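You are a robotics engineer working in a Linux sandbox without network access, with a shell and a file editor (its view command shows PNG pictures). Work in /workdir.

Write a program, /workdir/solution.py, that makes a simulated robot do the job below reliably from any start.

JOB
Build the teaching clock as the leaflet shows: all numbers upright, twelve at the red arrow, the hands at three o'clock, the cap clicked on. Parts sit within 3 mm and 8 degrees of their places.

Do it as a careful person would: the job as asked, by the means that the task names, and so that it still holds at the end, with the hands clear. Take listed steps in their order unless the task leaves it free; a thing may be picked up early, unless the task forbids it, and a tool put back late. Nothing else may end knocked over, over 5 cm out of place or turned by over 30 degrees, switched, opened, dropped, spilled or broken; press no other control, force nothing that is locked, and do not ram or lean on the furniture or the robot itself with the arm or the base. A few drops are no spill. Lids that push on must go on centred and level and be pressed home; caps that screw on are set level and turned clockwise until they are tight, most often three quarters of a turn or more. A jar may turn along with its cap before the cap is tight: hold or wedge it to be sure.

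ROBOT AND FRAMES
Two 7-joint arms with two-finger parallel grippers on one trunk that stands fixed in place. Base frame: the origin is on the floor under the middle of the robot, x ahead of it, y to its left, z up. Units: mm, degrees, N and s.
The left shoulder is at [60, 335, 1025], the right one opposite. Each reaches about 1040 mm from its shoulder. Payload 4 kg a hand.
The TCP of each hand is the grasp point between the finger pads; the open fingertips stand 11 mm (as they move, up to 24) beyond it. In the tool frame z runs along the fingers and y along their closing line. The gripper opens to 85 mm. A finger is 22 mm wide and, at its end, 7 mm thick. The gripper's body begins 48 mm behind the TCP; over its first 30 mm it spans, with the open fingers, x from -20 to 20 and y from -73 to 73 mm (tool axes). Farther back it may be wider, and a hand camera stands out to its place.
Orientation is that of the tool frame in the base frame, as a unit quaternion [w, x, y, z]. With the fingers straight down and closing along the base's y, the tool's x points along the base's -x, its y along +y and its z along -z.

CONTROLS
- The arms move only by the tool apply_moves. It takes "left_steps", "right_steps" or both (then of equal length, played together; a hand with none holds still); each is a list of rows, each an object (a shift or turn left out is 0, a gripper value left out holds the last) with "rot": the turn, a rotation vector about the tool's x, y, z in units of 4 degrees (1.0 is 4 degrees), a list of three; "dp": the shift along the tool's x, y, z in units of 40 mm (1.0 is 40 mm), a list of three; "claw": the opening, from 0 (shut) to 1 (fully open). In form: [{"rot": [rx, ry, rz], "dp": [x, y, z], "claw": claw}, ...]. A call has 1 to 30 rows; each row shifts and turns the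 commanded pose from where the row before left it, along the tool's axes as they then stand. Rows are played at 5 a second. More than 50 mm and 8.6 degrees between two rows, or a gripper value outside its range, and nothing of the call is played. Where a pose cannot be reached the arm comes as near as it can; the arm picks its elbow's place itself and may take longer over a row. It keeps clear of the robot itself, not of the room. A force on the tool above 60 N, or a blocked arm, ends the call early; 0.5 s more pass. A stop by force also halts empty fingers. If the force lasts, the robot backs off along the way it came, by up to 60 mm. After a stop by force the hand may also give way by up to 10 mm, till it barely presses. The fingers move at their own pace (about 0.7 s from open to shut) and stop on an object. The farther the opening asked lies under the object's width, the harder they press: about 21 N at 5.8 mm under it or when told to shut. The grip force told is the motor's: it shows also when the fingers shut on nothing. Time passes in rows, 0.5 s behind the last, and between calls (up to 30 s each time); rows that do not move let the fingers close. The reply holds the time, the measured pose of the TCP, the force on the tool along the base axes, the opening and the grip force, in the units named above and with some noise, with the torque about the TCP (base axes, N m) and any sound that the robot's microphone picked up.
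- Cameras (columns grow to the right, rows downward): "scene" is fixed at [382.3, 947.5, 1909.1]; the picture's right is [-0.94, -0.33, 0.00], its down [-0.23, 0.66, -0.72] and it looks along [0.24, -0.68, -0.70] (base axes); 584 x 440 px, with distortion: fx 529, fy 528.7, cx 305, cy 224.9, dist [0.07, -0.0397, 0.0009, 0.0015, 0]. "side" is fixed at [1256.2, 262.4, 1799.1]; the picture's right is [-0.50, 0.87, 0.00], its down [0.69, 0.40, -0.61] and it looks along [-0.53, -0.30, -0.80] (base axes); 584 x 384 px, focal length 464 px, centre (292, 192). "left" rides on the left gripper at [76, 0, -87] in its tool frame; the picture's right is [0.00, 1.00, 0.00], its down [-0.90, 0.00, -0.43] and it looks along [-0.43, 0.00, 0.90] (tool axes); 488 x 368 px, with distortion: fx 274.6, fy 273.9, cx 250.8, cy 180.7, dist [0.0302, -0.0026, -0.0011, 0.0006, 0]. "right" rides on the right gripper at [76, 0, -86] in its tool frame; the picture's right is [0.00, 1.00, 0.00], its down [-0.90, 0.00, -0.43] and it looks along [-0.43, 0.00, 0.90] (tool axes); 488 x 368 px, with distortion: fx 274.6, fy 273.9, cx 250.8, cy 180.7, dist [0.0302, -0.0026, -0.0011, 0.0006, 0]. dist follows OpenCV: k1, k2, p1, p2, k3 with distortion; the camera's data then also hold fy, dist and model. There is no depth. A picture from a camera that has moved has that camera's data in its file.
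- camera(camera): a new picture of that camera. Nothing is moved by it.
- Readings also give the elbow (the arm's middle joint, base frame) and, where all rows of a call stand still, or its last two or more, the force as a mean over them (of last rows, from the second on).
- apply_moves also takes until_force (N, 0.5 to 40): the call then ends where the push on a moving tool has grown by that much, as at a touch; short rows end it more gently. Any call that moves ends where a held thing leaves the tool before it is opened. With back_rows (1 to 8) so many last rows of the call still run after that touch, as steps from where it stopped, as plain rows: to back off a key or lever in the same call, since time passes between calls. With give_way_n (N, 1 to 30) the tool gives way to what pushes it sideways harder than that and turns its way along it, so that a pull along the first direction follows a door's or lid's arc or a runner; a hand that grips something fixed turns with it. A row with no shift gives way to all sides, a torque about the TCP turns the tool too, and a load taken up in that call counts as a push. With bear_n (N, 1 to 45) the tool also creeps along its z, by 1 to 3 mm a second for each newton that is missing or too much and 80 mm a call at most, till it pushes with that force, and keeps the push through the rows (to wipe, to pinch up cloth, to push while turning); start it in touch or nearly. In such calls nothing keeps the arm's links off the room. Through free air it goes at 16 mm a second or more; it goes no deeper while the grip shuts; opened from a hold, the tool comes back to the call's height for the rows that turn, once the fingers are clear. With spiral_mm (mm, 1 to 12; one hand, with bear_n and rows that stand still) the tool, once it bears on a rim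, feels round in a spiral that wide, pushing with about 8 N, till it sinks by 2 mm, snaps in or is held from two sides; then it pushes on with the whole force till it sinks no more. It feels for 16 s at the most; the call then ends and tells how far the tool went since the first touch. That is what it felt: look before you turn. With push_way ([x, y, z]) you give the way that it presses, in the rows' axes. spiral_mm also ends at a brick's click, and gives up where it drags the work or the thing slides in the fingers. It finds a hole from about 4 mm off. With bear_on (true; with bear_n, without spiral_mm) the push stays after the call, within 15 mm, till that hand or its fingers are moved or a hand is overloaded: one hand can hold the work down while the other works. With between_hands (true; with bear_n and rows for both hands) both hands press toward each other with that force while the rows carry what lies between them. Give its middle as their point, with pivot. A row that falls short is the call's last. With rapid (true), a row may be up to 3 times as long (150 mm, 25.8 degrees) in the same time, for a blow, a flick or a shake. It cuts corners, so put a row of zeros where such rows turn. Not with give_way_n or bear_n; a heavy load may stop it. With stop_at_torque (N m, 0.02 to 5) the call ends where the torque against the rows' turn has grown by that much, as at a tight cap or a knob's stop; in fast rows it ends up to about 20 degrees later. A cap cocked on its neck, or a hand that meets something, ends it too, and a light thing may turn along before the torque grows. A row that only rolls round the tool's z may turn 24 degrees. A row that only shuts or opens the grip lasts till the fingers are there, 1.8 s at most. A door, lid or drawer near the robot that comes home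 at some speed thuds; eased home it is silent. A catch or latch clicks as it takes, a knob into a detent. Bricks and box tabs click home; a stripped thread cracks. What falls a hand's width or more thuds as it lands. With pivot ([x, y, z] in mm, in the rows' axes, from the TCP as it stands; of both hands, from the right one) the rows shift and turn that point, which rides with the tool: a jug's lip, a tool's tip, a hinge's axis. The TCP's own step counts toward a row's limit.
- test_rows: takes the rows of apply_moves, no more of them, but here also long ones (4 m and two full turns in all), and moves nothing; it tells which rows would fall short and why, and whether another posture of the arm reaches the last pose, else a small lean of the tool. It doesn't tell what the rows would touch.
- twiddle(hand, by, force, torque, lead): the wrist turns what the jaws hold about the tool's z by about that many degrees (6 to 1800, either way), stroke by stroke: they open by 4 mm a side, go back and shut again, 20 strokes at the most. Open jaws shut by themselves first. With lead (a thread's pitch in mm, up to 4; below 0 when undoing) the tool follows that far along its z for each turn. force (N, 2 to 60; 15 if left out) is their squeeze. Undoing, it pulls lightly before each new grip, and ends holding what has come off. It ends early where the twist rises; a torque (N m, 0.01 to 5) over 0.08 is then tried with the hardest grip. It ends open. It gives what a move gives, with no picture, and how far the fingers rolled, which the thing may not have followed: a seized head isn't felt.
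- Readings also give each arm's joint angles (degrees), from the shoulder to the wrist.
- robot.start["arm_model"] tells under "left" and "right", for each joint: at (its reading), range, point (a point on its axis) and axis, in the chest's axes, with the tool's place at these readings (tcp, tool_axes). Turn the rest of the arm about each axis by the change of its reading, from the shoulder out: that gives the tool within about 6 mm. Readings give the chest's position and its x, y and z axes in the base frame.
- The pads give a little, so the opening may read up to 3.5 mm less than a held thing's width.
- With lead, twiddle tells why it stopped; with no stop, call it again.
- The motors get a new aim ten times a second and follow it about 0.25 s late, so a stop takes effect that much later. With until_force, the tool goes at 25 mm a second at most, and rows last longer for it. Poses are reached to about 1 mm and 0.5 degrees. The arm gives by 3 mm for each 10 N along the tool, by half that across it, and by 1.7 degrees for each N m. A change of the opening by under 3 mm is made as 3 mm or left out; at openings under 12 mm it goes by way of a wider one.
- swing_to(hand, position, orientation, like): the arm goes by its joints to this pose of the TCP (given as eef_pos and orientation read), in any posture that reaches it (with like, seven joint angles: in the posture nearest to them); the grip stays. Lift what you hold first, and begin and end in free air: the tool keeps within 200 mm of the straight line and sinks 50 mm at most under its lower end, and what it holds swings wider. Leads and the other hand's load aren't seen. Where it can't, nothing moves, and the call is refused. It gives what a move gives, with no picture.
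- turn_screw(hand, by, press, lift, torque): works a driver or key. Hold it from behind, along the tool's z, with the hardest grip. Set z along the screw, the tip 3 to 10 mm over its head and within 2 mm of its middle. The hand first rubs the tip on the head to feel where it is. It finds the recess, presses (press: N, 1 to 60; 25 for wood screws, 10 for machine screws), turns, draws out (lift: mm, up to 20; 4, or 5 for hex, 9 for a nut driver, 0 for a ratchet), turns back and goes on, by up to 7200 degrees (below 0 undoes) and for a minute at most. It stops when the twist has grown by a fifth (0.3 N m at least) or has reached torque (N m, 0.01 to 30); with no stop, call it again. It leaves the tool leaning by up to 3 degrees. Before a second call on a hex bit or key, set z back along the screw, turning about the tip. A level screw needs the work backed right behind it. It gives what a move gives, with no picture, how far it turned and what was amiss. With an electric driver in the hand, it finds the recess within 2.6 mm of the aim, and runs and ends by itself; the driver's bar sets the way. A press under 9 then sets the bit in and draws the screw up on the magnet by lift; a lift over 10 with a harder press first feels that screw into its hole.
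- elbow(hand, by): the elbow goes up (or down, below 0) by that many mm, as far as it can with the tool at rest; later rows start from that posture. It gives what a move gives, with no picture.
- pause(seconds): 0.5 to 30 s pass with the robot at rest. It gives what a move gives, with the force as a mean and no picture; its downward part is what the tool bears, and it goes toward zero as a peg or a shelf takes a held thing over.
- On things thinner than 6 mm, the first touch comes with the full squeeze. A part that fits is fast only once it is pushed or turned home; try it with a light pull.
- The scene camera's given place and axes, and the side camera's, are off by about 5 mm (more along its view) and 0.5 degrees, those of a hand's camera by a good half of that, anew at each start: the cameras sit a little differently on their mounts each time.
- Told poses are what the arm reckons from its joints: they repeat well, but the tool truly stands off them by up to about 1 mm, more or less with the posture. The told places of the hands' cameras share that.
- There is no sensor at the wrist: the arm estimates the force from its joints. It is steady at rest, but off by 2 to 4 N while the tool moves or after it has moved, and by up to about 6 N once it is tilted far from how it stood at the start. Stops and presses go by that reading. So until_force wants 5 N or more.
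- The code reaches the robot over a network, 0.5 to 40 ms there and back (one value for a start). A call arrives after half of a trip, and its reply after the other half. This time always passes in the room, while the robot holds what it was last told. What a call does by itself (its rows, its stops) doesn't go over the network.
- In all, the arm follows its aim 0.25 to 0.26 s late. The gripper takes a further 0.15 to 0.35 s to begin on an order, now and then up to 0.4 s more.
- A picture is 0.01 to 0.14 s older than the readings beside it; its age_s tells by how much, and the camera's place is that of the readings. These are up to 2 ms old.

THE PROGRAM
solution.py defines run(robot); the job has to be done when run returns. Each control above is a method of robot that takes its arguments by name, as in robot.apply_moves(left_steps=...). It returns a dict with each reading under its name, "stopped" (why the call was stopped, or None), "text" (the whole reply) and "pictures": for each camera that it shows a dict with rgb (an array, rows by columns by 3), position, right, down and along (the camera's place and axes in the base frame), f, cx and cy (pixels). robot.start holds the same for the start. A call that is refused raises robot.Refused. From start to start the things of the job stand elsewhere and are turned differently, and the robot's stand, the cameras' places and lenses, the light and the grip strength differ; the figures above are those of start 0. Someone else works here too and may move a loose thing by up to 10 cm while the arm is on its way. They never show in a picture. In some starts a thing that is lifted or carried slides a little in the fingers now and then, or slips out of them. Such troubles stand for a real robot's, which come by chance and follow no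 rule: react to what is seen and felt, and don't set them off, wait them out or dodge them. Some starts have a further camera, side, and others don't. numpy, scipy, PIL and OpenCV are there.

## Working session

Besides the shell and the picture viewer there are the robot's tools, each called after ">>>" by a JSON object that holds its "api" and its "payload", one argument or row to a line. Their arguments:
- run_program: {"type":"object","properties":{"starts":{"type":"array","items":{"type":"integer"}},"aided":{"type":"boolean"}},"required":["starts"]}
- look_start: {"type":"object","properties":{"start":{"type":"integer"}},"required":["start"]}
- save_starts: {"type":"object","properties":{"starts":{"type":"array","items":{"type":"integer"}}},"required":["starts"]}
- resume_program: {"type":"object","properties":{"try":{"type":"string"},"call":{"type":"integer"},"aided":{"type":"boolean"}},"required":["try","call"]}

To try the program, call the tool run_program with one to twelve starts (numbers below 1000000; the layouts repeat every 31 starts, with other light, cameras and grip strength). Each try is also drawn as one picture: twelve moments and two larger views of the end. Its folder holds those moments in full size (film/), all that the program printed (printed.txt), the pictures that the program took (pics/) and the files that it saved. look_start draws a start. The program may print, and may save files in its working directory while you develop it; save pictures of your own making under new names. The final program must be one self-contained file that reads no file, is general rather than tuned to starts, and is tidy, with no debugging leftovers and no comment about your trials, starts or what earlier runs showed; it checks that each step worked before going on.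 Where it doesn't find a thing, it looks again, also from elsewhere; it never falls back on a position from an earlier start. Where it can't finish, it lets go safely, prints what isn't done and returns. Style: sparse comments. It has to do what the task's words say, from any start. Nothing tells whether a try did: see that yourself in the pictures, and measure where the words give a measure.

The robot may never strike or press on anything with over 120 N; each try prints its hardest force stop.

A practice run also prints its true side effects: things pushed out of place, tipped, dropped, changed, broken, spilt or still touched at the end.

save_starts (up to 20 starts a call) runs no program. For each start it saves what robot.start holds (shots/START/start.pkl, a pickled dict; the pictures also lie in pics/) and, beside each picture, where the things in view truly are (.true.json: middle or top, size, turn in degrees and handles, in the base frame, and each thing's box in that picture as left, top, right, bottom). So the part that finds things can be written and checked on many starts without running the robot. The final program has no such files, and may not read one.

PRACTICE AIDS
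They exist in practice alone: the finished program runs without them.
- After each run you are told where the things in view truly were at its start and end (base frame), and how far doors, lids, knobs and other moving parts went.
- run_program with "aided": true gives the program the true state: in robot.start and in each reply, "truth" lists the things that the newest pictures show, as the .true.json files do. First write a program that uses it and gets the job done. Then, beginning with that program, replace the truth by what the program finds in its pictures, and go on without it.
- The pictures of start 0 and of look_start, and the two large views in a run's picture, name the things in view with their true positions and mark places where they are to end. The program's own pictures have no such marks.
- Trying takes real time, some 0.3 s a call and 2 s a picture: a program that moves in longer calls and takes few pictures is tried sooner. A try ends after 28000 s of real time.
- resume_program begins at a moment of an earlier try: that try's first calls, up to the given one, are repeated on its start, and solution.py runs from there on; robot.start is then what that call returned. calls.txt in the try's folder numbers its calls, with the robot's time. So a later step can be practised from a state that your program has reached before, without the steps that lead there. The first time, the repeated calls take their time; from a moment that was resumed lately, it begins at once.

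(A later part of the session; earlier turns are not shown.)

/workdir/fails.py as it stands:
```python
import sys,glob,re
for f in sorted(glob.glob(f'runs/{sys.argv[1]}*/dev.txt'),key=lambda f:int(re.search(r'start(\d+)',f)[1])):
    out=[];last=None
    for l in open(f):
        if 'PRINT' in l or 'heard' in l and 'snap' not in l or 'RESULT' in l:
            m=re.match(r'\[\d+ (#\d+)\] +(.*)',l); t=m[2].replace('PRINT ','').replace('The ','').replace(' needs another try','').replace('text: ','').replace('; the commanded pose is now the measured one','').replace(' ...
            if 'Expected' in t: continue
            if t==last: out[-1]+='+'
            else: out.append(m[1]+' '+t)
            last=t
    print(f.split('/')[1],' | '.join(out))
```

>>> {"api": "run_program", "payload": {
  "starts": [67,70,71,91,35,37,38,43,44,46]
}}

```text
start 67: the program ran to its end; ended at 1781 s after 1068 calls; force stops 0; side effects: none; picture: runs/017_start67/film.png
truly, at the start (base frame, mm): teaching clock face middle [619.0, 112.0, 878.0], turned -92.0 degrees; number seven block middle [782.0, 491.0, 864.0], turned 102.0 degrees; number two block middle [575.0, 532.0, 868.0], turned 33.0 degrees; number twelve block middle [610.0, 438.0, 872.0], turned -84.0 degrees; number nine block middle [492.0, 360.0, 863.0], turned -108.0 degrees; number four block middle [732.0, 291.0, 872.0], turned 103.0 degrees; number five block middle [686.0, 477.0, 872.0], turned 72.0 degrees; number one block middle [540.0, -141.0, 872.0], turned -61.0 degrees; number ten block middle [640.0, -96.0, 872.0], turned -76.0 degrees; number six block middle [593.0, -273.0, 872.0], turned 117.0 degrees; number eleven block middle [681.0, -23.0, 860.0], turned 54.0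 degrees; number three block middle [607.0, -206.0, 872.0], turned -109.0 degrees; number eight block middle [514.0, -285.0, 868.0], turned -88.0 degrees; hour hand middle [719.0, 385.0, 865.0], turned -145.0 degrees; minute hand middle [732.0, -166.0, 865.0], turned -19.0 degrees; axle cap middle [696.0, -329.0, 860.0], turned 11.0 degrees
truly, at the end (base frame, mm): teaching clock face middle [619.0, 111.0, 878.0], turned -92.0 degrees; number seven block middle [539.0, 161.0, 874.0], turned -92.0 degrees; number two block middle [663.0, 28.0, 874.0], turned -92.0 degrees; number twelve block middle [714.0, 107.0, 874.0], turned -92.0 degrees; number nine block middle [623.0, 205.0, 874.0], turned -92.0 degrees; number four block middle [569.0, 32.0, 874.0], turned -92.0 degrees; number five block middle [536.0, 67.0, 874.0], turned -92.0 degrees; number one block middle [699.0, 61.0, 874.0], turned -92.0 degrees; number ten block middle [669.0, 191.0, 874.0], turned -92.0 degrees; number six block middle [525.0, 115.0, 874.0], turned -93.0 degrees; number eleven block middle [702.0, 155.0, 874.0], turned -92.0 degrees; number three block middle [615.0, 17.0, 874.0], turned -92.0 degrees; number eight block middle [575.0, 194.0, 874.0], turned -92.0 degrees; hour hand middle [619.0, 100.0, 877.0], turned 177.0 degrees; minute hand middle [642.0, 111.0, 889.0], turned -92.0 degrees; axle cap middle [696.0, -329.0, 860.0], turned 11.0 degrees
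missing ['cap'] capped False retries 38

start 70: the program ran to its end; ended at 1083 s after 725 calls; force stops 0; side effects: none; picture: runs/017_start70/film.png
truly, at the start (base frame, mm): teaching clock face middle [614.0, 92.0, 878.0], turned -91.0 degrees; number seven block middle [505.0, 386.0, 867.0], turned -126.0 degrees; number two block middle [568.0, 434.0, 872.0], turned 103.0 degrees; number twelve block middle [527.0, 297.0, 872.0], turned 165.0 degrees; number nine block middle [537.0, 510.0, 872.0], turned 126.0 degrees; number four block middle [697.0, 551.0, 864.0], turned -11.0 degrees; number five block middle [731.0, 364.0, 872.0], turned 3.0 degrees; number one block middle [597.0, -88.0, 872.0], turned -10.0 degrees; number ten block middle [551.0, -283.0, 872.0], turned 146.0 degrees; number six block middle [640.0, -286.0, 872.0], turned 117.0 degrees; number eleven block middle [721.0, -278.0, 872.0], turned -24.0 degrees; number three block middle [688.0, -223.0, 872.0], turned -42.0 degrees; number eight block middle [633.0, -225.0, 872.0], turned 115.0 degrees; hour hand middle [671.0, 323.0, 865.0], turned 123.0 degrees; minute hand middle [695.0, -95.0, 865.0], turned -69.0 degrees; axle cap middle [737.0, -339.0, 860.0], turned 13.0 degrees
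truly, at the end (base frame, mm): teaching clock face middle [614.0, 92.0, 878.0], turned -91.0 degrees; number seven block middle [533.0, 140.0, 874.0], turned -90.0 degrees; number two block middle [660.0, 10.0, 874.0], turned -91.0 degrees; number twelve block middle [708.0, 91.0, 874.0], turned -91.0 degrees; number nine block middle [614.0, 186.0, 874.0], turned -91.0 degrees; number four block middle [566.0, 12.0, 874.0], turned -91.0 degrees; number five block middle [532.0, 46.0, 874.0], turned -91.0 degrees; number one block middle [694.0, 44.0, 874.0], turned -90.0 degrees; number ten block middle [661.0, 173.0, 874.0], turned -91.0 degrees; number six block middle [520.0, 93.0, 874.0], turned -90.0 degrees; number eleven block middle [695.0, 138.0, 874.0], turned -90.0 degrees; number three block middle [612.0, -2.0, 874.0], turned -90.0 degrees; number eight block middle [567.0, 174.0, 874.0], turned -90.0 degrees; hour hand middle [614.0, 81.0, 877.0], turned 180.0 degrees; minute hand middle [637.0, 92.0, 889.0], turned -91.0 degrees; axle cap middle [737.0, -339.0, 860.0], turned 13.0 degrees
missing ['cap'] capped False retries 37

start 71: the program ran to its end; ended at 1289 s after 866 calls; force stops 0; side effects: none; picture: runs/017_start71/film.png
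truly, at the start (base frame, mm): teaching clock face middle [627.0, 49.0, 878.0], turned -1.0 degrees; number seven block middle [535.0, 482.0, 867.0], turned 156.0 degrees; number two block middle [616.0, 294.0, 872.0], turned 45.0 degrees; number twelve block middle [726.0, 287.0, 872.0], turned 30.0 degrees; number nine block middle [652.0, 388.0, 872.0], turned -42.0 degrees; number four block middle [674.0, 334.0, 872.0], turned 170.0 degrees; number five block middle [533.0, 258.0, 869.0], turned 88.0 degrees; number one block middle [503.0, -210.0, 867.0], turned 17.0 degrees; number ten block middle [638.0, -232.0, 872.0], turned 47.0 degrees; number six block middle [503.0, -275.0, 868.0], turned -134.0 degrees; number eleven block middle [550.0, -135.0, 872.0], turned 144.0 degrees; number three block middle [654.0, -321.0, 872.0], turned -14.0 degrees; number eight block middle [596.0, -311.0, 872.0], turned -161.0 degrees; hour hand middle [655.0, 469.0, 865.0], turned -176.0 degrees; minute hand middle [707.0, -187.0, 865.0], turned 21.0 degrees; axle cap middle [779.0, -298.0, 858.0], turned 88.0 degrees
truly, at the end (base frame, mm): teaching clock face middle [627.0, 50.0, 878.0], turned -1.0 degrees; number seven block middle [578.0, -31.0, 874.0], turned -1.0 degrees; number two block middle [709.0, 96.0, 874.0], turned -1.0 degrees; number twelve block middle [628.0, 144.0, 874.0], turned -1.0 degrees; number nine block middle [532.0, 51.0, 874.0], turned -1.0 degrees; number four block middle [708.0, 1.0, 874.0], turned -1.0 degrees; number five block middle [673.0, -32.0, 874.0], turned -1.0 degrees; number one block middle [675.0, 130.0, 874.0], turned -1.0 degrees; number ten block middle [546.0, 98.0, 874.0], turned -1.0 degrees; number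 six block middle [625.0, -45.0, 874.0], turned -1.0 degrees; number eleven block middle [581.0, 132.0, 874.0], turned -1.0 degrees; number three block middle [721.0, 49.0, 874.0], turned -1.0 degrees; number eight block middle [544.0, 4.0, 874.0], turned -1.0 degrees; hour hand middle [638.0, 50.0, 877.0], turned -91.0 degrees; minute hand middle [626.0, 73.0, 889.0], turned 0.0 degrees; axle cap middle [779.0, -298.0, 858.0], turned 88.0 degrees
missing ['cap'] capped False retries 40

start 91: the program ran to its end; ended at 1057 s after 744 calls; force stops 0; side effects: none; picture: runs/017_start91/film.png
truly, at the start (base frame, mm): teaching clock face middle [685.0, 50.0, 878.0], turned -90.0 degrees; number seven block middle [758.0, 326.0, 872.0], turned -40.0 degrees; number two block middle [735.0, 480.0, 872.0], turned 130.0 degrees; number twelve block middle [632.0, 373.0, 872.0], turned 131.0 degrees; number nine block middle [646.0, 292.0, 872.0], turned 78.0 degrees; number four block middle [693.0, 189.0, 864.0], turned 95.0 degrees; number five block middle [782.0, 262.0, 872.0], turned 47.0 degrees; number one block middle [630.0, -298.0, 872.0], turned 6.0 degrees; number ten block middle [705.0, -255.0, 872.0], turned -158.0 degrees; number six block middle [696.0, -122.0, 872.0], turned -179.0 degrees; number eleven block middle [533.0, -151.0, 860.0], turned -150.0 degrees; number three block middle [699.0, -318.0, 872.0], turned -96.0 degrees; number eight block middle [672.0, -364.0, 872.0], turned 25.0 degrees; hour hand middle [791.0, 391.0, 865.0], turned 75.0 degrees; minute hand middle [791.0, -324.0, 865.0], turned -171.0 degrees; axle cap middle [733.0, -403.0, 858.0], turned 68.0 degrees
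truly, at the end (base frame, mm): teaching clock face middle [685.0, 50.0, 878.0], turned -90.0 degrees; number seven block middle [603.0, 98.0, 874.0], turned -90.0 degrees; number two block middle [733.0, -31.0, 874.0], turned -90.0 degrees; number twelve block middle [779.0, 50.0, 874.0], turned -90.0 degrees; number nine block middle [684.0, 145.0, 874.0], turned -90.0 degrees; number four block middle [638.0, -31.0, 874.0], turned -90.0 degrees; number five block middle [603.0, 3.0, 874.0], turned -90.0 degrees; number one block middle [767.0, 4.0, 874.0], turned -90.0 degrees; number ten block middle [732.0, 132.0, 874.0], turned -90.0 degrees; number six block middle [591.0, 50.0, 874.0], turned -90.0 degrees; number eleven block middle [766.0, 98.0, 874.0], turned -90.0 degrees; number three block middle [685.0, -43.0, 874.0], turned -91.0 degrees; number eight block middle [638.0, 131.0, 874.0], turned -90.0 degrees; hour hand middle [685.0, 39.0, 877.0], turned -180.0 degrees; minute hand middle [708.0, 51.0, 889.0], turned -90.0 degrees; hour hand board middle [694.0, 352.0, 854.0], turned -85.0 degrees
missing ['cap'] capped False retries 37

start 35: the program ran to its end; ended at 737 s after 514 calls; force stops 0; side effects: none; picture: runs/017_start35/film.png
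truly, at the start (base frame, mm): teaching clock face middle [635.0, 0.0, 878.0], turned -90.0 degrees; number seven block middle [504.0, 277.0, 864.0], turned -45.0 degrees; number two block middle [667.0, 398.0, 872.0], turned 39.0 degrees; number twelve block middle [609.0, 245.0, 872.0], turned 43.0 degrees; number nine block middle [711.0, 283.0, 872.0], turned 175.0 degrees; number four block middle [542.0, 348.0, 872.0], turned -62.0 degrees; number five block middle [720.0, 174.0, 860.0], turned 162.0 degrees; number one block middle [546.0, -416.0, 872.0], turned 156.0 degrees; number ten block middle [531.0, -294.0, 872.0], turned 112.0 degrees; number six block middle [491.0, -205.0, 863.0], turned -125.0 degrees; number eleven block middle [612.0, -191.0, 872.0], turned 107.0 degrees; number three block middle [578.0, -358.0, 872.0], turned 26.0 degrees; number eight block middle [746.0, -384.0, 872.0], turned 73.0 degrees; hour hand middle [754.0, 406.0, 865.0], turned -153.0 degrees; minute hand middle [720.0, -176.0, 865.0], turned 60.0 degrees; axle cap middle [693.0, -325.0, 867.0], turned 124.0 degrees
truly, at the end (base frame, mm): teaching clock face middle [635.0, 0.0, 878.0], turned -90.0 degrees; number seven block middle [553.0, 47.0, 874.0], turned -90.0 degrees; number two block middle [683.0, -82.0, 874.0], turned -90.0 degrees; number twelve block middle [730.0, 1.0, 874.0], turned -90.0 degrees; number nine block middle [635.0, 94.0, 874.0], turned -90.0 degrees; number four block middle [588.0, -81.0, 874.0], turned -90.0 degrees; number five block middle [554.0, -47.0, 874.0], turned -90.0 degrees; number one block middle [717.0, -47.0, 874.0], turned -90.0 degrees; number ten block middle [682.0, 81.0, 874.0], turned -89.0 degrees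; number six block middle [541.0, 0.0, 874.0], turned -90.0 degrees; number eleven block middle [717.0, 48.0, 874.0], turned -90.0 degrees; number three block middle [635.0, -94.0, 874.0], turned -90.0 degrees; number eight block middle [588.0, 82.0, 874.0], turned -90.0 degrees; hour hand middle [635.0, -12.0, 877.0], turned -180.0 degrees; minute hand middle [658.0, 0.0, 889.0], turned -89.0 degrees; axle cap middle [635.0, 0.0, 904.0], turned 153.0 degrees
missing [] capped True retries 0

start 37: the program ran to its end; ended at 803 s after 590 calls; force stops 0; side effects: none; picture: runs/017_start37/film.png
truly, at the start (base frame, mm): teaching clock face middle [626.0, 151.0, 878.0], turned -94.0 degrees; number seven block middle [509.0, 551.0, 868.0], turned -33.0 degrees; number two block middle [775.0, 417.0, 860.0], turned -71.0 degrees; number twelve block middle [740.0, 353.0, 872.0], turned 103.0 degrees; number nine block middle [620.0, 351.0, 872.0], turned 91.0 degrees; number four block middle [706.0, 423.0, 872.0], turned 174.0 degrees; number five block middle [627.0, 580.0, 869.0], turned -13.0 degrees; number one block middle [606.0, -292.0, 864.0], turned -166.0 degrees; number ten block middle [544.0, -168.0, 872.0], turned -86.0 degrees; number six block middle [632.0, -120.0, 872.0], turned 152.0 degrees; number eleven block middle [576.0, -38.0, 872.0], turned 62.0 degrees; number three block middle [663.0, -29.0, 872.0], turned -177.0 degrees; number eight block middle [699.0, -259.0, 872.0], turned 48.0 degrees; hour hand middle [599.0, 459.0, 865.0], turned 133.0 degrees; minute hand middle [735.0, -93.0, 865.0], turned -174.0 degrees; axle cap middle [734.0, -175.0, 867.0], turned 1.0 degrees
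truly, at the end (base frame, mm): teaching clock face middle [626.0, 151.0, 878.0], turned -94.0 degrees; number seven block middle [548.0, 204.0, 874.0], turned -94.0 degrees; number two block middle [668.0, 67.0, 874.0], turned -94.0 degrees; number twelve block middle [720.0, 146.0, 874.0], turned -94.0 degrees; number nine block middle [632.0, 246.0, 874.0], turned -94.0 degrees; number four block middle [574.0, 73.0, 874.0], turned -94.0 degrees; number five block middle [542.0, 110.0, 874.0], turned -94.0 degrees; number one block middle [705.0, 99.0, 874.0], turned -94.0 degrees; number ten block middle [679.0, 229.0, 874.0], turned -94.0 degrees; number six block middle [532.0, 157.0, 874.0], turned -94.0 degrees; number eleven block middle [711.0, 193.0, 874.0], turned -94.0 degrees; number three block middle [620.0, 58.0, 874.0], turned -94.0 degrees; number eight block middle [584.0, 235.0, 874.0], turned -94.0 degrees; hour hand middle [626.0, 140.0, 877.0], turned 176.0 degrees; minute hand middle [650.0, 150.0, 889.0], turned -94.0 degrees; axle cap middle [626.0, 151.0, 904.0], turned 26.0 degrees
missing [] capped True retries 0

start 38: the program ran to its end; ended at 964 s after 678 calls; force stops 0; side effects: none; picture: runs/017_start38/film.png
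truly, at the start (base frame, mm): teaching clock face middle [635.0, 0.0, 878.0], turned -90.0 degrees; number seven block middle [489.0, 354.0, 864.0], turned -98.0 degrees; number two block middle [567.0, 356.0, 872.0], turned 41.0 degrees; number twelve block middle [492.0, 174.0, 863.0], turned -80.0 degrees; number nine block middle [683.0, 417.0, 872.0], turned 111.0 degrees; number four block middle [634.0, 347.0, 872.0], turned -137.0 degrees; number five block middle [723.0, 449.0, 860.0], turned -61.0 degrees; number one block middle [534.0, -174.0, 872.0], turned -72.0 degrees; number ten block middle [530.0, -227.0, 872.0], turned 11.0 degrees; number six block middle [725.0, -182.0, 872.0], turned 19.0 degrees; number eleven block middle [659.0, -169.0, 872.0], turned 5.0 degrees; number three block middle [614.0, -318.0, 872.0], turned -18.0 degrees; number eight block middle [489.0, -359.0, 860.0], turned -105.0 degrees; hour hand middle [671.0, 198.0, 865.0], turned 46.0 degrees; minute hand middle [701.0, -278.0, 865.0], turned -27.0 degrees; axle cap middle [745.0, -389.0, 867.0], turned -177.0 degrees
truly, at the end (base frame, mm): teaching clock face middle [635.0, 0.0, 878.0], turned -90.0 degrees; number seven block middle [553.0, 47.0, 874.0], turned -90.0 degrees; number two block middle [682.0, -82.0, 874.0], turned -90.0 degrees; number twelve block middle [729.0, 0.0, 874.0], turned -90.0 degrees; number nine block middle [635.0, 95.0, 874.0], turned -90.0 degrees; number four block middle [587.0, -81.0, 874.0], turned -90.0 degrees; number five block middle [553.0, -47.0, 874.0], turned -90.0 degrees; number one block middle [716.0, -47.0, 874.0], turned -90.0 degrees; number ten block middle [682.0, 81.0, 874.0], turned -90.0 degrees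; number six block middle [540.0, 0.0, 874.0], turned -90.0 degrees; number eleven block middle [716.0, 47.0, 874.0], turned -90.0 degrees; number three block middle [634.0, -94.0, 874.0], turned -90.0 degrees; number eight block middle [587.0, 82.0, 874.0], turned -90.0 degrees; hour hand middle [635.0, -12.0, 877.0], turned 180.0 degrees; minute hand middle [658.0, 0.0, 889.0], turned -89.0 degrees; axle cap middle [635.0, 0.0, 904.0], turned -93.0 degrees
missing [] capped True retries 2

start 43: the program ran to its end; ended at 1037 s after 716 calls; force stops 0; side effects: none; picture: runs/017_start43/film.png
truly, at the start (base frame, mm): teaching clock face middle [626.0, 70.0, 878.0], turned -90.0 degrees; number seven block middle [740.0, 261.0, 872.0], turned 106.0 degrees; number two block middle [495.0, 321.0, 860.0], turned 90.0 degrees; number twelve block middle [545.0, 291.0, 872.0], turned -76.0 degrees; number nine block middle [631.0, 386.0, 872.0], turned -89.0 degrees; number four block middle [505.0, 455.0, 867.0], turned -107.0 degrees; number five block middle [693.0, 312.0, 872.0], turned 57.0 degrees; number one block middle [563.0, -79.0, 864.0], turned -171.0 degrees; number ten block middle [561.0, -270.0, 872.0], turned 95.0 degrees; number six block middle [505.0, -81.0, 863.0], turned -156.0 degrees; number eleven block middle [722.0, -301.0, 872.0], turned 164.0 degrees; number three block middle [518.0, -209.0, 872.0], turned -128.0 degrees; number eight block middle [517.0, -399.0, 860.0], turned -129.0 degrees; hour hand middle [618.0, 452.0, 865.0], turned -43.0 degrees; minute hand middle [752.0, -138.0, 865.0], turned -95.0 degrees; axle cap middle [715.0, -365.0, 867.0], turned -79.0 degrees
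truly, at the end (base frame, mm): teaching clock face middle [626.0, 70.0, 878.0], turned -90.0 degrees; number seven block middle [545.0, 117.0, 874.0], turned -90.0 degrees; number two block middle [673.0, -11.0, 874.0], turned -90.0 degrees; number twelve block middle [721.0, 70.0, 874.0], turned -90.0 degrees; number nine block middle [626.0, 164.0, 874.0], turned -90.0 degrees; number four block middle [579.0, -12.0, 874.0], turned -90.0 degrees; number five block middle [544.0, 23.0, 874.0], turned -90.0 degrees; number one block middle [708.0, 23.0, 874.0], turned -90.0 degrees; number ten block middle [673.0, 151.0, 874.0], turned -90.0 degrees; number six block middle [532.0, 70.0, 874.0], turned -90.0 degrees; number eleven block middle [708.0, 117.0, 874.0], turned -89.0 degrees; number three block middle [626.0, -24.0, 874.0], turned -90.0 degrees; number eight block middle [579.0, 151.0, 874.0], turned -90.0 degrees; hour hand middle [626.0, 59.0, 877.0], turned 180.0 degrees; minute hand middle [649.0, 70.0, 889.0], turned -90.0 degrees; axle cap middle [626.0, 70.0, 904.0], turned -29.0 degrees
missing [] capped True retries 3

start 44: the program ran to its end; ended at 813 s after 596 calls; force stops 0; side effects: none; picture: runs/017_start44/film.png
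truly, at the start (base frame, mm): teaching clock face middle [635.0, 0.0, 878.0], turned -90.0 degrees; number seven block middle [561.0, 418.0, 872.0], turned 26.0 degrees; number two block middle [536.0, 155.0, 860.0], turned 99.0 degrees; number twelve block middle [606.0, 364.0, 872.0], turned 67.0 degrees; number nine block middle [686.0, 256.0, 872.0], turned 132.0 degrees; number four block middle [585.0, 231.0, 872.0], turned 113.0 degrees; number five block middle [563.0, 287.0, 872.0], turned 112.0 degrees; number one block middle [523.0, -226.0, 872.0], turned 5.0 degrees; number ten block middle [528.0, -163.0, 872.0], turned -80.0 degrees; number six block middle [484.0, -354.0, 863.0], turned -108.0 degrees; number eleven block middle [638.0, -349.0, 872.0], turned 159.0 degrees; number three block middle [588.0, -129.0, 863.0], turned 110.0 degrees; number eight block middle [555.0, -276.0, 872.0], turned 21.0 degrees; hour hand middle [747.0, 309.0, 865.0], turned -120.0 degrees; minute hand middle [714.0, -183.0, 865.0], turned 97.0 degrees; axle cap middle [728.0, -390.0, 867.0], turned -154.0 degrees
truly, at the end (base frame, mm): teaching clock face middle [635.0, 0.0, 878.0], turned -90.0 degrees; number seven block middle [553.0, 48.0, 874.0], turned -90.0 degrees; number two block middle [681.0, -81.0, 874.0], turned -90.0 degrees; number twelve block middle [729.0, 1.0, 874.0], turned -91.0 degrees; number nine block middle [635.0, 94.0, 874.0], turned -90.0 degrees; number four block middle [588.0, -81.0, 874.0], turned -90.0 degrees; number five block middle [553.0, -46.0, 874.0], turned -90.0 degrees; number one block middle [717.0, -46.0, 874.0], turned -90.0 degrees; number ten block middle [682.0, 82.0, 874.0], turned -90.0 degrees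; number six block middle [540.0, 1.0, 874.0], turned -90.0 degrees; number eleven block middle [717.0, 48.0, 874.0], turned -90.0 degrees; number three block middle [634.0, -94.0, 874.0], turned -90.0 degrees; number eight block middle [587.0, 81.0, 874.0], turned -90.0 degrees; hour hand middle [635.0, -11.0, 877.0], turned -180.0 degrees; minute hand middle [658.0, 0.0, 889.0], turned -90.0 degrees; axle cap middle [635.0, 0.0, 904.0], turned -147.0 degrees
missing [] capped True retries 0

start 46: the program ran to its end; ended at 743 s after 550 calls; force stops 0; side effects: none; picture: runs/017_start46/film.png
truly, at the start (base frame, mm): teaching clock face middle [611.0, -2.0, 878.0], turned -90.0 degrees; number seven block middle [709.0, 238.0, 872.0], turned -103.0 degrees; number two block middle [728.0, 179.0, 872.0], turned -95.0 degrees; number twelve block middle [533.0, 165.0, 869.0], turned 138.0 degrees; number nine block middle [614.0, 166.0, 872.0], turned 116.0 degrees; number four block middle [520.0, 302.0, 867.0], turned 110.0 degrees; number five block middle [630.0, 390.0, 872.0], turned 174.0 degrees; number one block middle [486.0, -185.0, 864.0], turned -98.0 degrees; number ten block middle [534.0, -307.0, 872.0], turned 112.0 degrees; number six block middle [515.0, -416.0, 872.0], turned -146.0 degrees; number eleven block middle [655.0, -371.0, 872.0], turned 143.0 degrees; number three block middle [736.0, -264.0, 872.0], turned 156.0 degrees; number eight block middle [741.0, -190.0, 872.0], turned 135.0 degrees; hour hand middle [713.0, 318.0, 865.0], turned -164.0 degrees; minute hand middle [757.0, -310.0, 865.0], turned -91.0 degrees; axle cap middle [677.0, -418.0, 867.0], turned 94.0 degrees
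truly, at the end (base frame, mm): teaching clock face middle [611.0, -2.0, 878.0], turned -90.0 degrees; number seven block middle [529.0, 45.0, 874.0], turned -90.0 degrees; number two block middle [658.0, -84.0, 874.0], turned -90.0 degrees; number twelve block middle [706.0, -3.0, 874.0], turned -90.0 degrees; number nine block middle [611.0, 91.0, 874.0], turned -90.0 degrees; number four block middle [564.0, -84.0, 874.0], turned -91.0 degrees; number five block middle [529.0, -50.0, 874.0], turned -90.0 degrees; number one block middle [692.0, -49.0, 874.0], turned -90.0 degrees; number ten block middle [658.0, 79.0, 874.0], turned -90.0 degrees; number six block middle [517.0, -2.0, 874.0], turned -90.0 degrees; number eleven block middle [692.0, 45.0, 874.0], turned -90.0 degrees; number three block middle [611.0, -97.0, 874.0], turned -90.0 degrees; number eight block middle [564.0, 79.0, 874.0], turned -90.0 degrees; hour hand middle [612.0, -14.0, 877.0], turned -179.0 degrees; minute hand middle [634.0, -2.0, 889.0], turned -90.0 degrees; minute hand board middle [631.0, -302.0, 854.0], turned -91.0 degrees
missing [] capped True retries 1
```

```bash
cd /workdir && ls && wc -l src/*.py && python3 fails.py 017 2>&1 | cut -c1-220 | head -60
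```

```text
build.sh
clock.py
dev.py
ds.py
ed.py
ex1.py
ex2.py
ex3.py
ex_base.py
ex_collect.py
fails.py
geo1.py
geo2.py
geo3.py
lg.py
mont.py
pics
replay.py
rl.py
runs
shots
show.sh
slips.py
sn.py
solution.py
src
start0
t1.py
t10.py
t11.py
t12.py
t13.py
t14.py
t15.py
t16.py
t17.py
t18.py
t19.py
t2.py
t20.py
t21.py
t22.py
t23.py
t24.py
t25.py
t26.py
t27.py
t28.py
t29.py
t3.py
t30.py
t31.py
t32.py
t33.py
t34.py
t35.py
t36.py
t37.py
t38.py
t39.py
t4.py
t5.py
t6.py
t7.py
t8.py
t9.py
tmp
truthtab.py
  123 src/a_geom.py
   79 src/b_view.py
  150 src/c_dial.py
  179 src/d_parts.py
  297 src/e_see.py
  193 src/f_arm.py
  172 src/g_bench.py
   75 src/h_plan.py
  555 src/i_job.py
 1823 total
017_start35 #514 RESULT missing [] capped True retries 0
017_start37 #590 RESULT missing [] capped True retries 0
017_start38 #342 b8: stopped in row 6 (left hand): the held thing left the tool. | #437 b10: stopped in row 4 (left hand): the held thing left the tool. | #678 RESULT missing [] capped True retries 2
017_start43 #64 b1: stopped in row 5 (left hand): the held thing left the tool. | #283 b5: stopped in row 16 (left hand): the held thing left the tool. | #357 b6: stopped in row 6 (left hand): the held thing left the too
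017_start44 #596 RESULT missing [] capped True retries 0
017_start46 #440 hour hand: stopped in row 1 (left hand): the held thing left the tool. | #550 RESULT missing [] capped True retries 1
017_start67 #509 b12: it no longer lies where it was seen. | #645 cap: no grasp is free and within reach.+++++++++++++++++++++++++++++++++++ | #1066 Stopped: the leaflet's next step cannot follow | #1068 RESULT missing [
017_start70 #497 cap: no grasp is free and within reach.+++++++++++++++++++++++++++++++++++ | #722 Stopped: the leaflet's next step cannot follow | #725 RESULT missing ['cap'] capped False retries 37
017_start71 #234 b7: stopped in row 12 (left hand): the held thing left the tool. | #444 b11: stopped in row 19 (left hand): the held thing left the tool. | #597 minute hand: it no longer lies where it was seen. | #672 c
017_start91 #554 cap: no grasp is free and within reach.+++++++++++++++++++++++++++++++++++ | #742 Stopped: the leaflet's next step cannot follow | #744 RESULT missing ['cap'] capped False retries 37
```

```bash
cd /workdir && cat src/h_plan.py
```

```text
# ---------------------------------------------------------------- choosing grasps

class Move:
    """One carry of a part: by which arm and grasp, from which pose to which, and whether that is its seat."""

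    def __init__(self, arm, grasp, width, source, target, final):
        self.arm, self.grasp, self.width = arm, grasp, width
        self.source, self.target, self.final = source, target, final


class Planner:
    """Finds the cheapest way of a part to its seat, with rests on the dial to take a new grip where needed."""

    REGRIP = 3.0

    def __init__(self, arms, part, face, relief, clutter):
        self.arms, self.part, self.face, self.relief, self.clutter = arms, part, face, relief, clutter

    def costs(self, poses, grasps, widths, slant=1.0, lift=35.0, care=1.0):
        """The cost of holding the part at each pose, by each arm, with each grasp."""
        leans = np.degrees(np.arccos((-poses[:, 2, :3] @ grasps[:, :3, 2].T).clip(-1, 1)))
        slants = np.degrees(np.arcsin(abs(poses[:, 2, :3] @ grasps[:, :3, 1].T).clip(0, 1)))
        p, g = np.nonzero((leans < 63) & (slants < slant))
        tools = poses[p] @ grasps[g]
        strains = np.array([np.maximum(arm.strain(tools), arm.strain(shifted(tools, lift * UP))) for arm in self.arms])
        reached = np.isfinite(strains).any(0)
        p, g, tools, strains = p[reached], g[reached], tools[reached], strains[:, reached]
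        gap = self.relief.clearance(tools, widths[g] + LEEWAY)[0]
        clear = gap > 1
        p, g, tools, strains, gap = p[clear], g[clear], tools[clear], strains[:, clear], gap[clear]
        dips = self.clutter.clearance(tools, widths[g] + LEEWAY)[1]
        cost = (care * (leans[p, g] / 40) ** 2 + (slants[p, g] / 20) ** 2 + ((3.5 - gap) / 2).clip(0) ** 2
                + np.where(dips < 25, 2 * dips ** 0.5, np.inf))
        costs = np.full((len(poses), len(self.arms), len(grasps)), np.inf, np.float32)
        costs[p, :, g] = (strains + cost).T
        return costs

    def rests(self, bases):
        """The free places on the dial, with the part standing on each of the bases."""
        spots, poses = carry(self.face, polar(46, np.arange(22.5, 360, 45))), []
        for base in bases:
            turns = yawed(np.arange(0, 360, 30)) @ aligning(base, -UP)
            poses.append(frame(turns, spots[:, None] + UP * (self.part.corners @ base).max()).reshape(-1, 4, 4))
        poses = np.concatenate(poses)
        return poses[above(self.relief.wide, carry(poses, self.part.points)).min(1) > -0.5]

    def next_move(self, pose, known, shunned):
        """Only a part whose mark is known may go straight to its seat. Shunned holds tool poses tried before."""
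        part = self.part
        sources, seats = pose @ frame(part.spins), self.face @ part.seats
        take = self.costs(sources, part.grasps, part.widths, slant=40) + part.risks
        for tool in shunned:
            tools = sources[:, None] @ part.grasps
            near = norm(offset(tools, tool) / [9, 9, 2, 25, 25, 25]) < 1
            akin = (norm(origin(tools - tool)) < 40) & (abs(tools[..., :3, 1] @ tool[:3, 1]) > 0.95)
            take += (2 * near + 1.5 * akin)[:, None]
        home = self.costs(seats, part.grasps, part.widths, lift=part.stroke + 12, care=2) + 0.5 * part.risks
        targets, totals = seats, take.min(0) + home + (0 if known and part.may_go_home(pose) else np.inf)
        if totals.min() > self.REGRIP + 2 and len(rests := self.rests(part.bases)):
            there = self.costs(rests, part.grasps, part.widths) + 0.5 * part.risks
            to_go = np.where(part.may_go_home(rests), self.REGRIP + (there + home.min(0)).min((1, 2)), np.inf)
            for _ in range(2):
                onward = (there + to_go[:, None, None]).min(0)
                to_go = np.minimum(to_go, self.REGRIP + (there + onward).min((1, 2)))
            detours = take.min(0) + there + to_go[:, None, None]
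            if detours.min() < totals.min():
                targets, totals = rests, detours
        if not np.isfinite(totals.min()):
            raise Trouble("no grasp is free and within reach")
        target, arm, grasp = np.unravel_index(totals.argmin(), totals.shape)
        self.total = totals.min()
        return Move(self.arms[arm], part.grasps[grasp], part.widths[grasp], sources[take[:, arm, grasp].argmin()],
                    targets[target], targets is seats)
```

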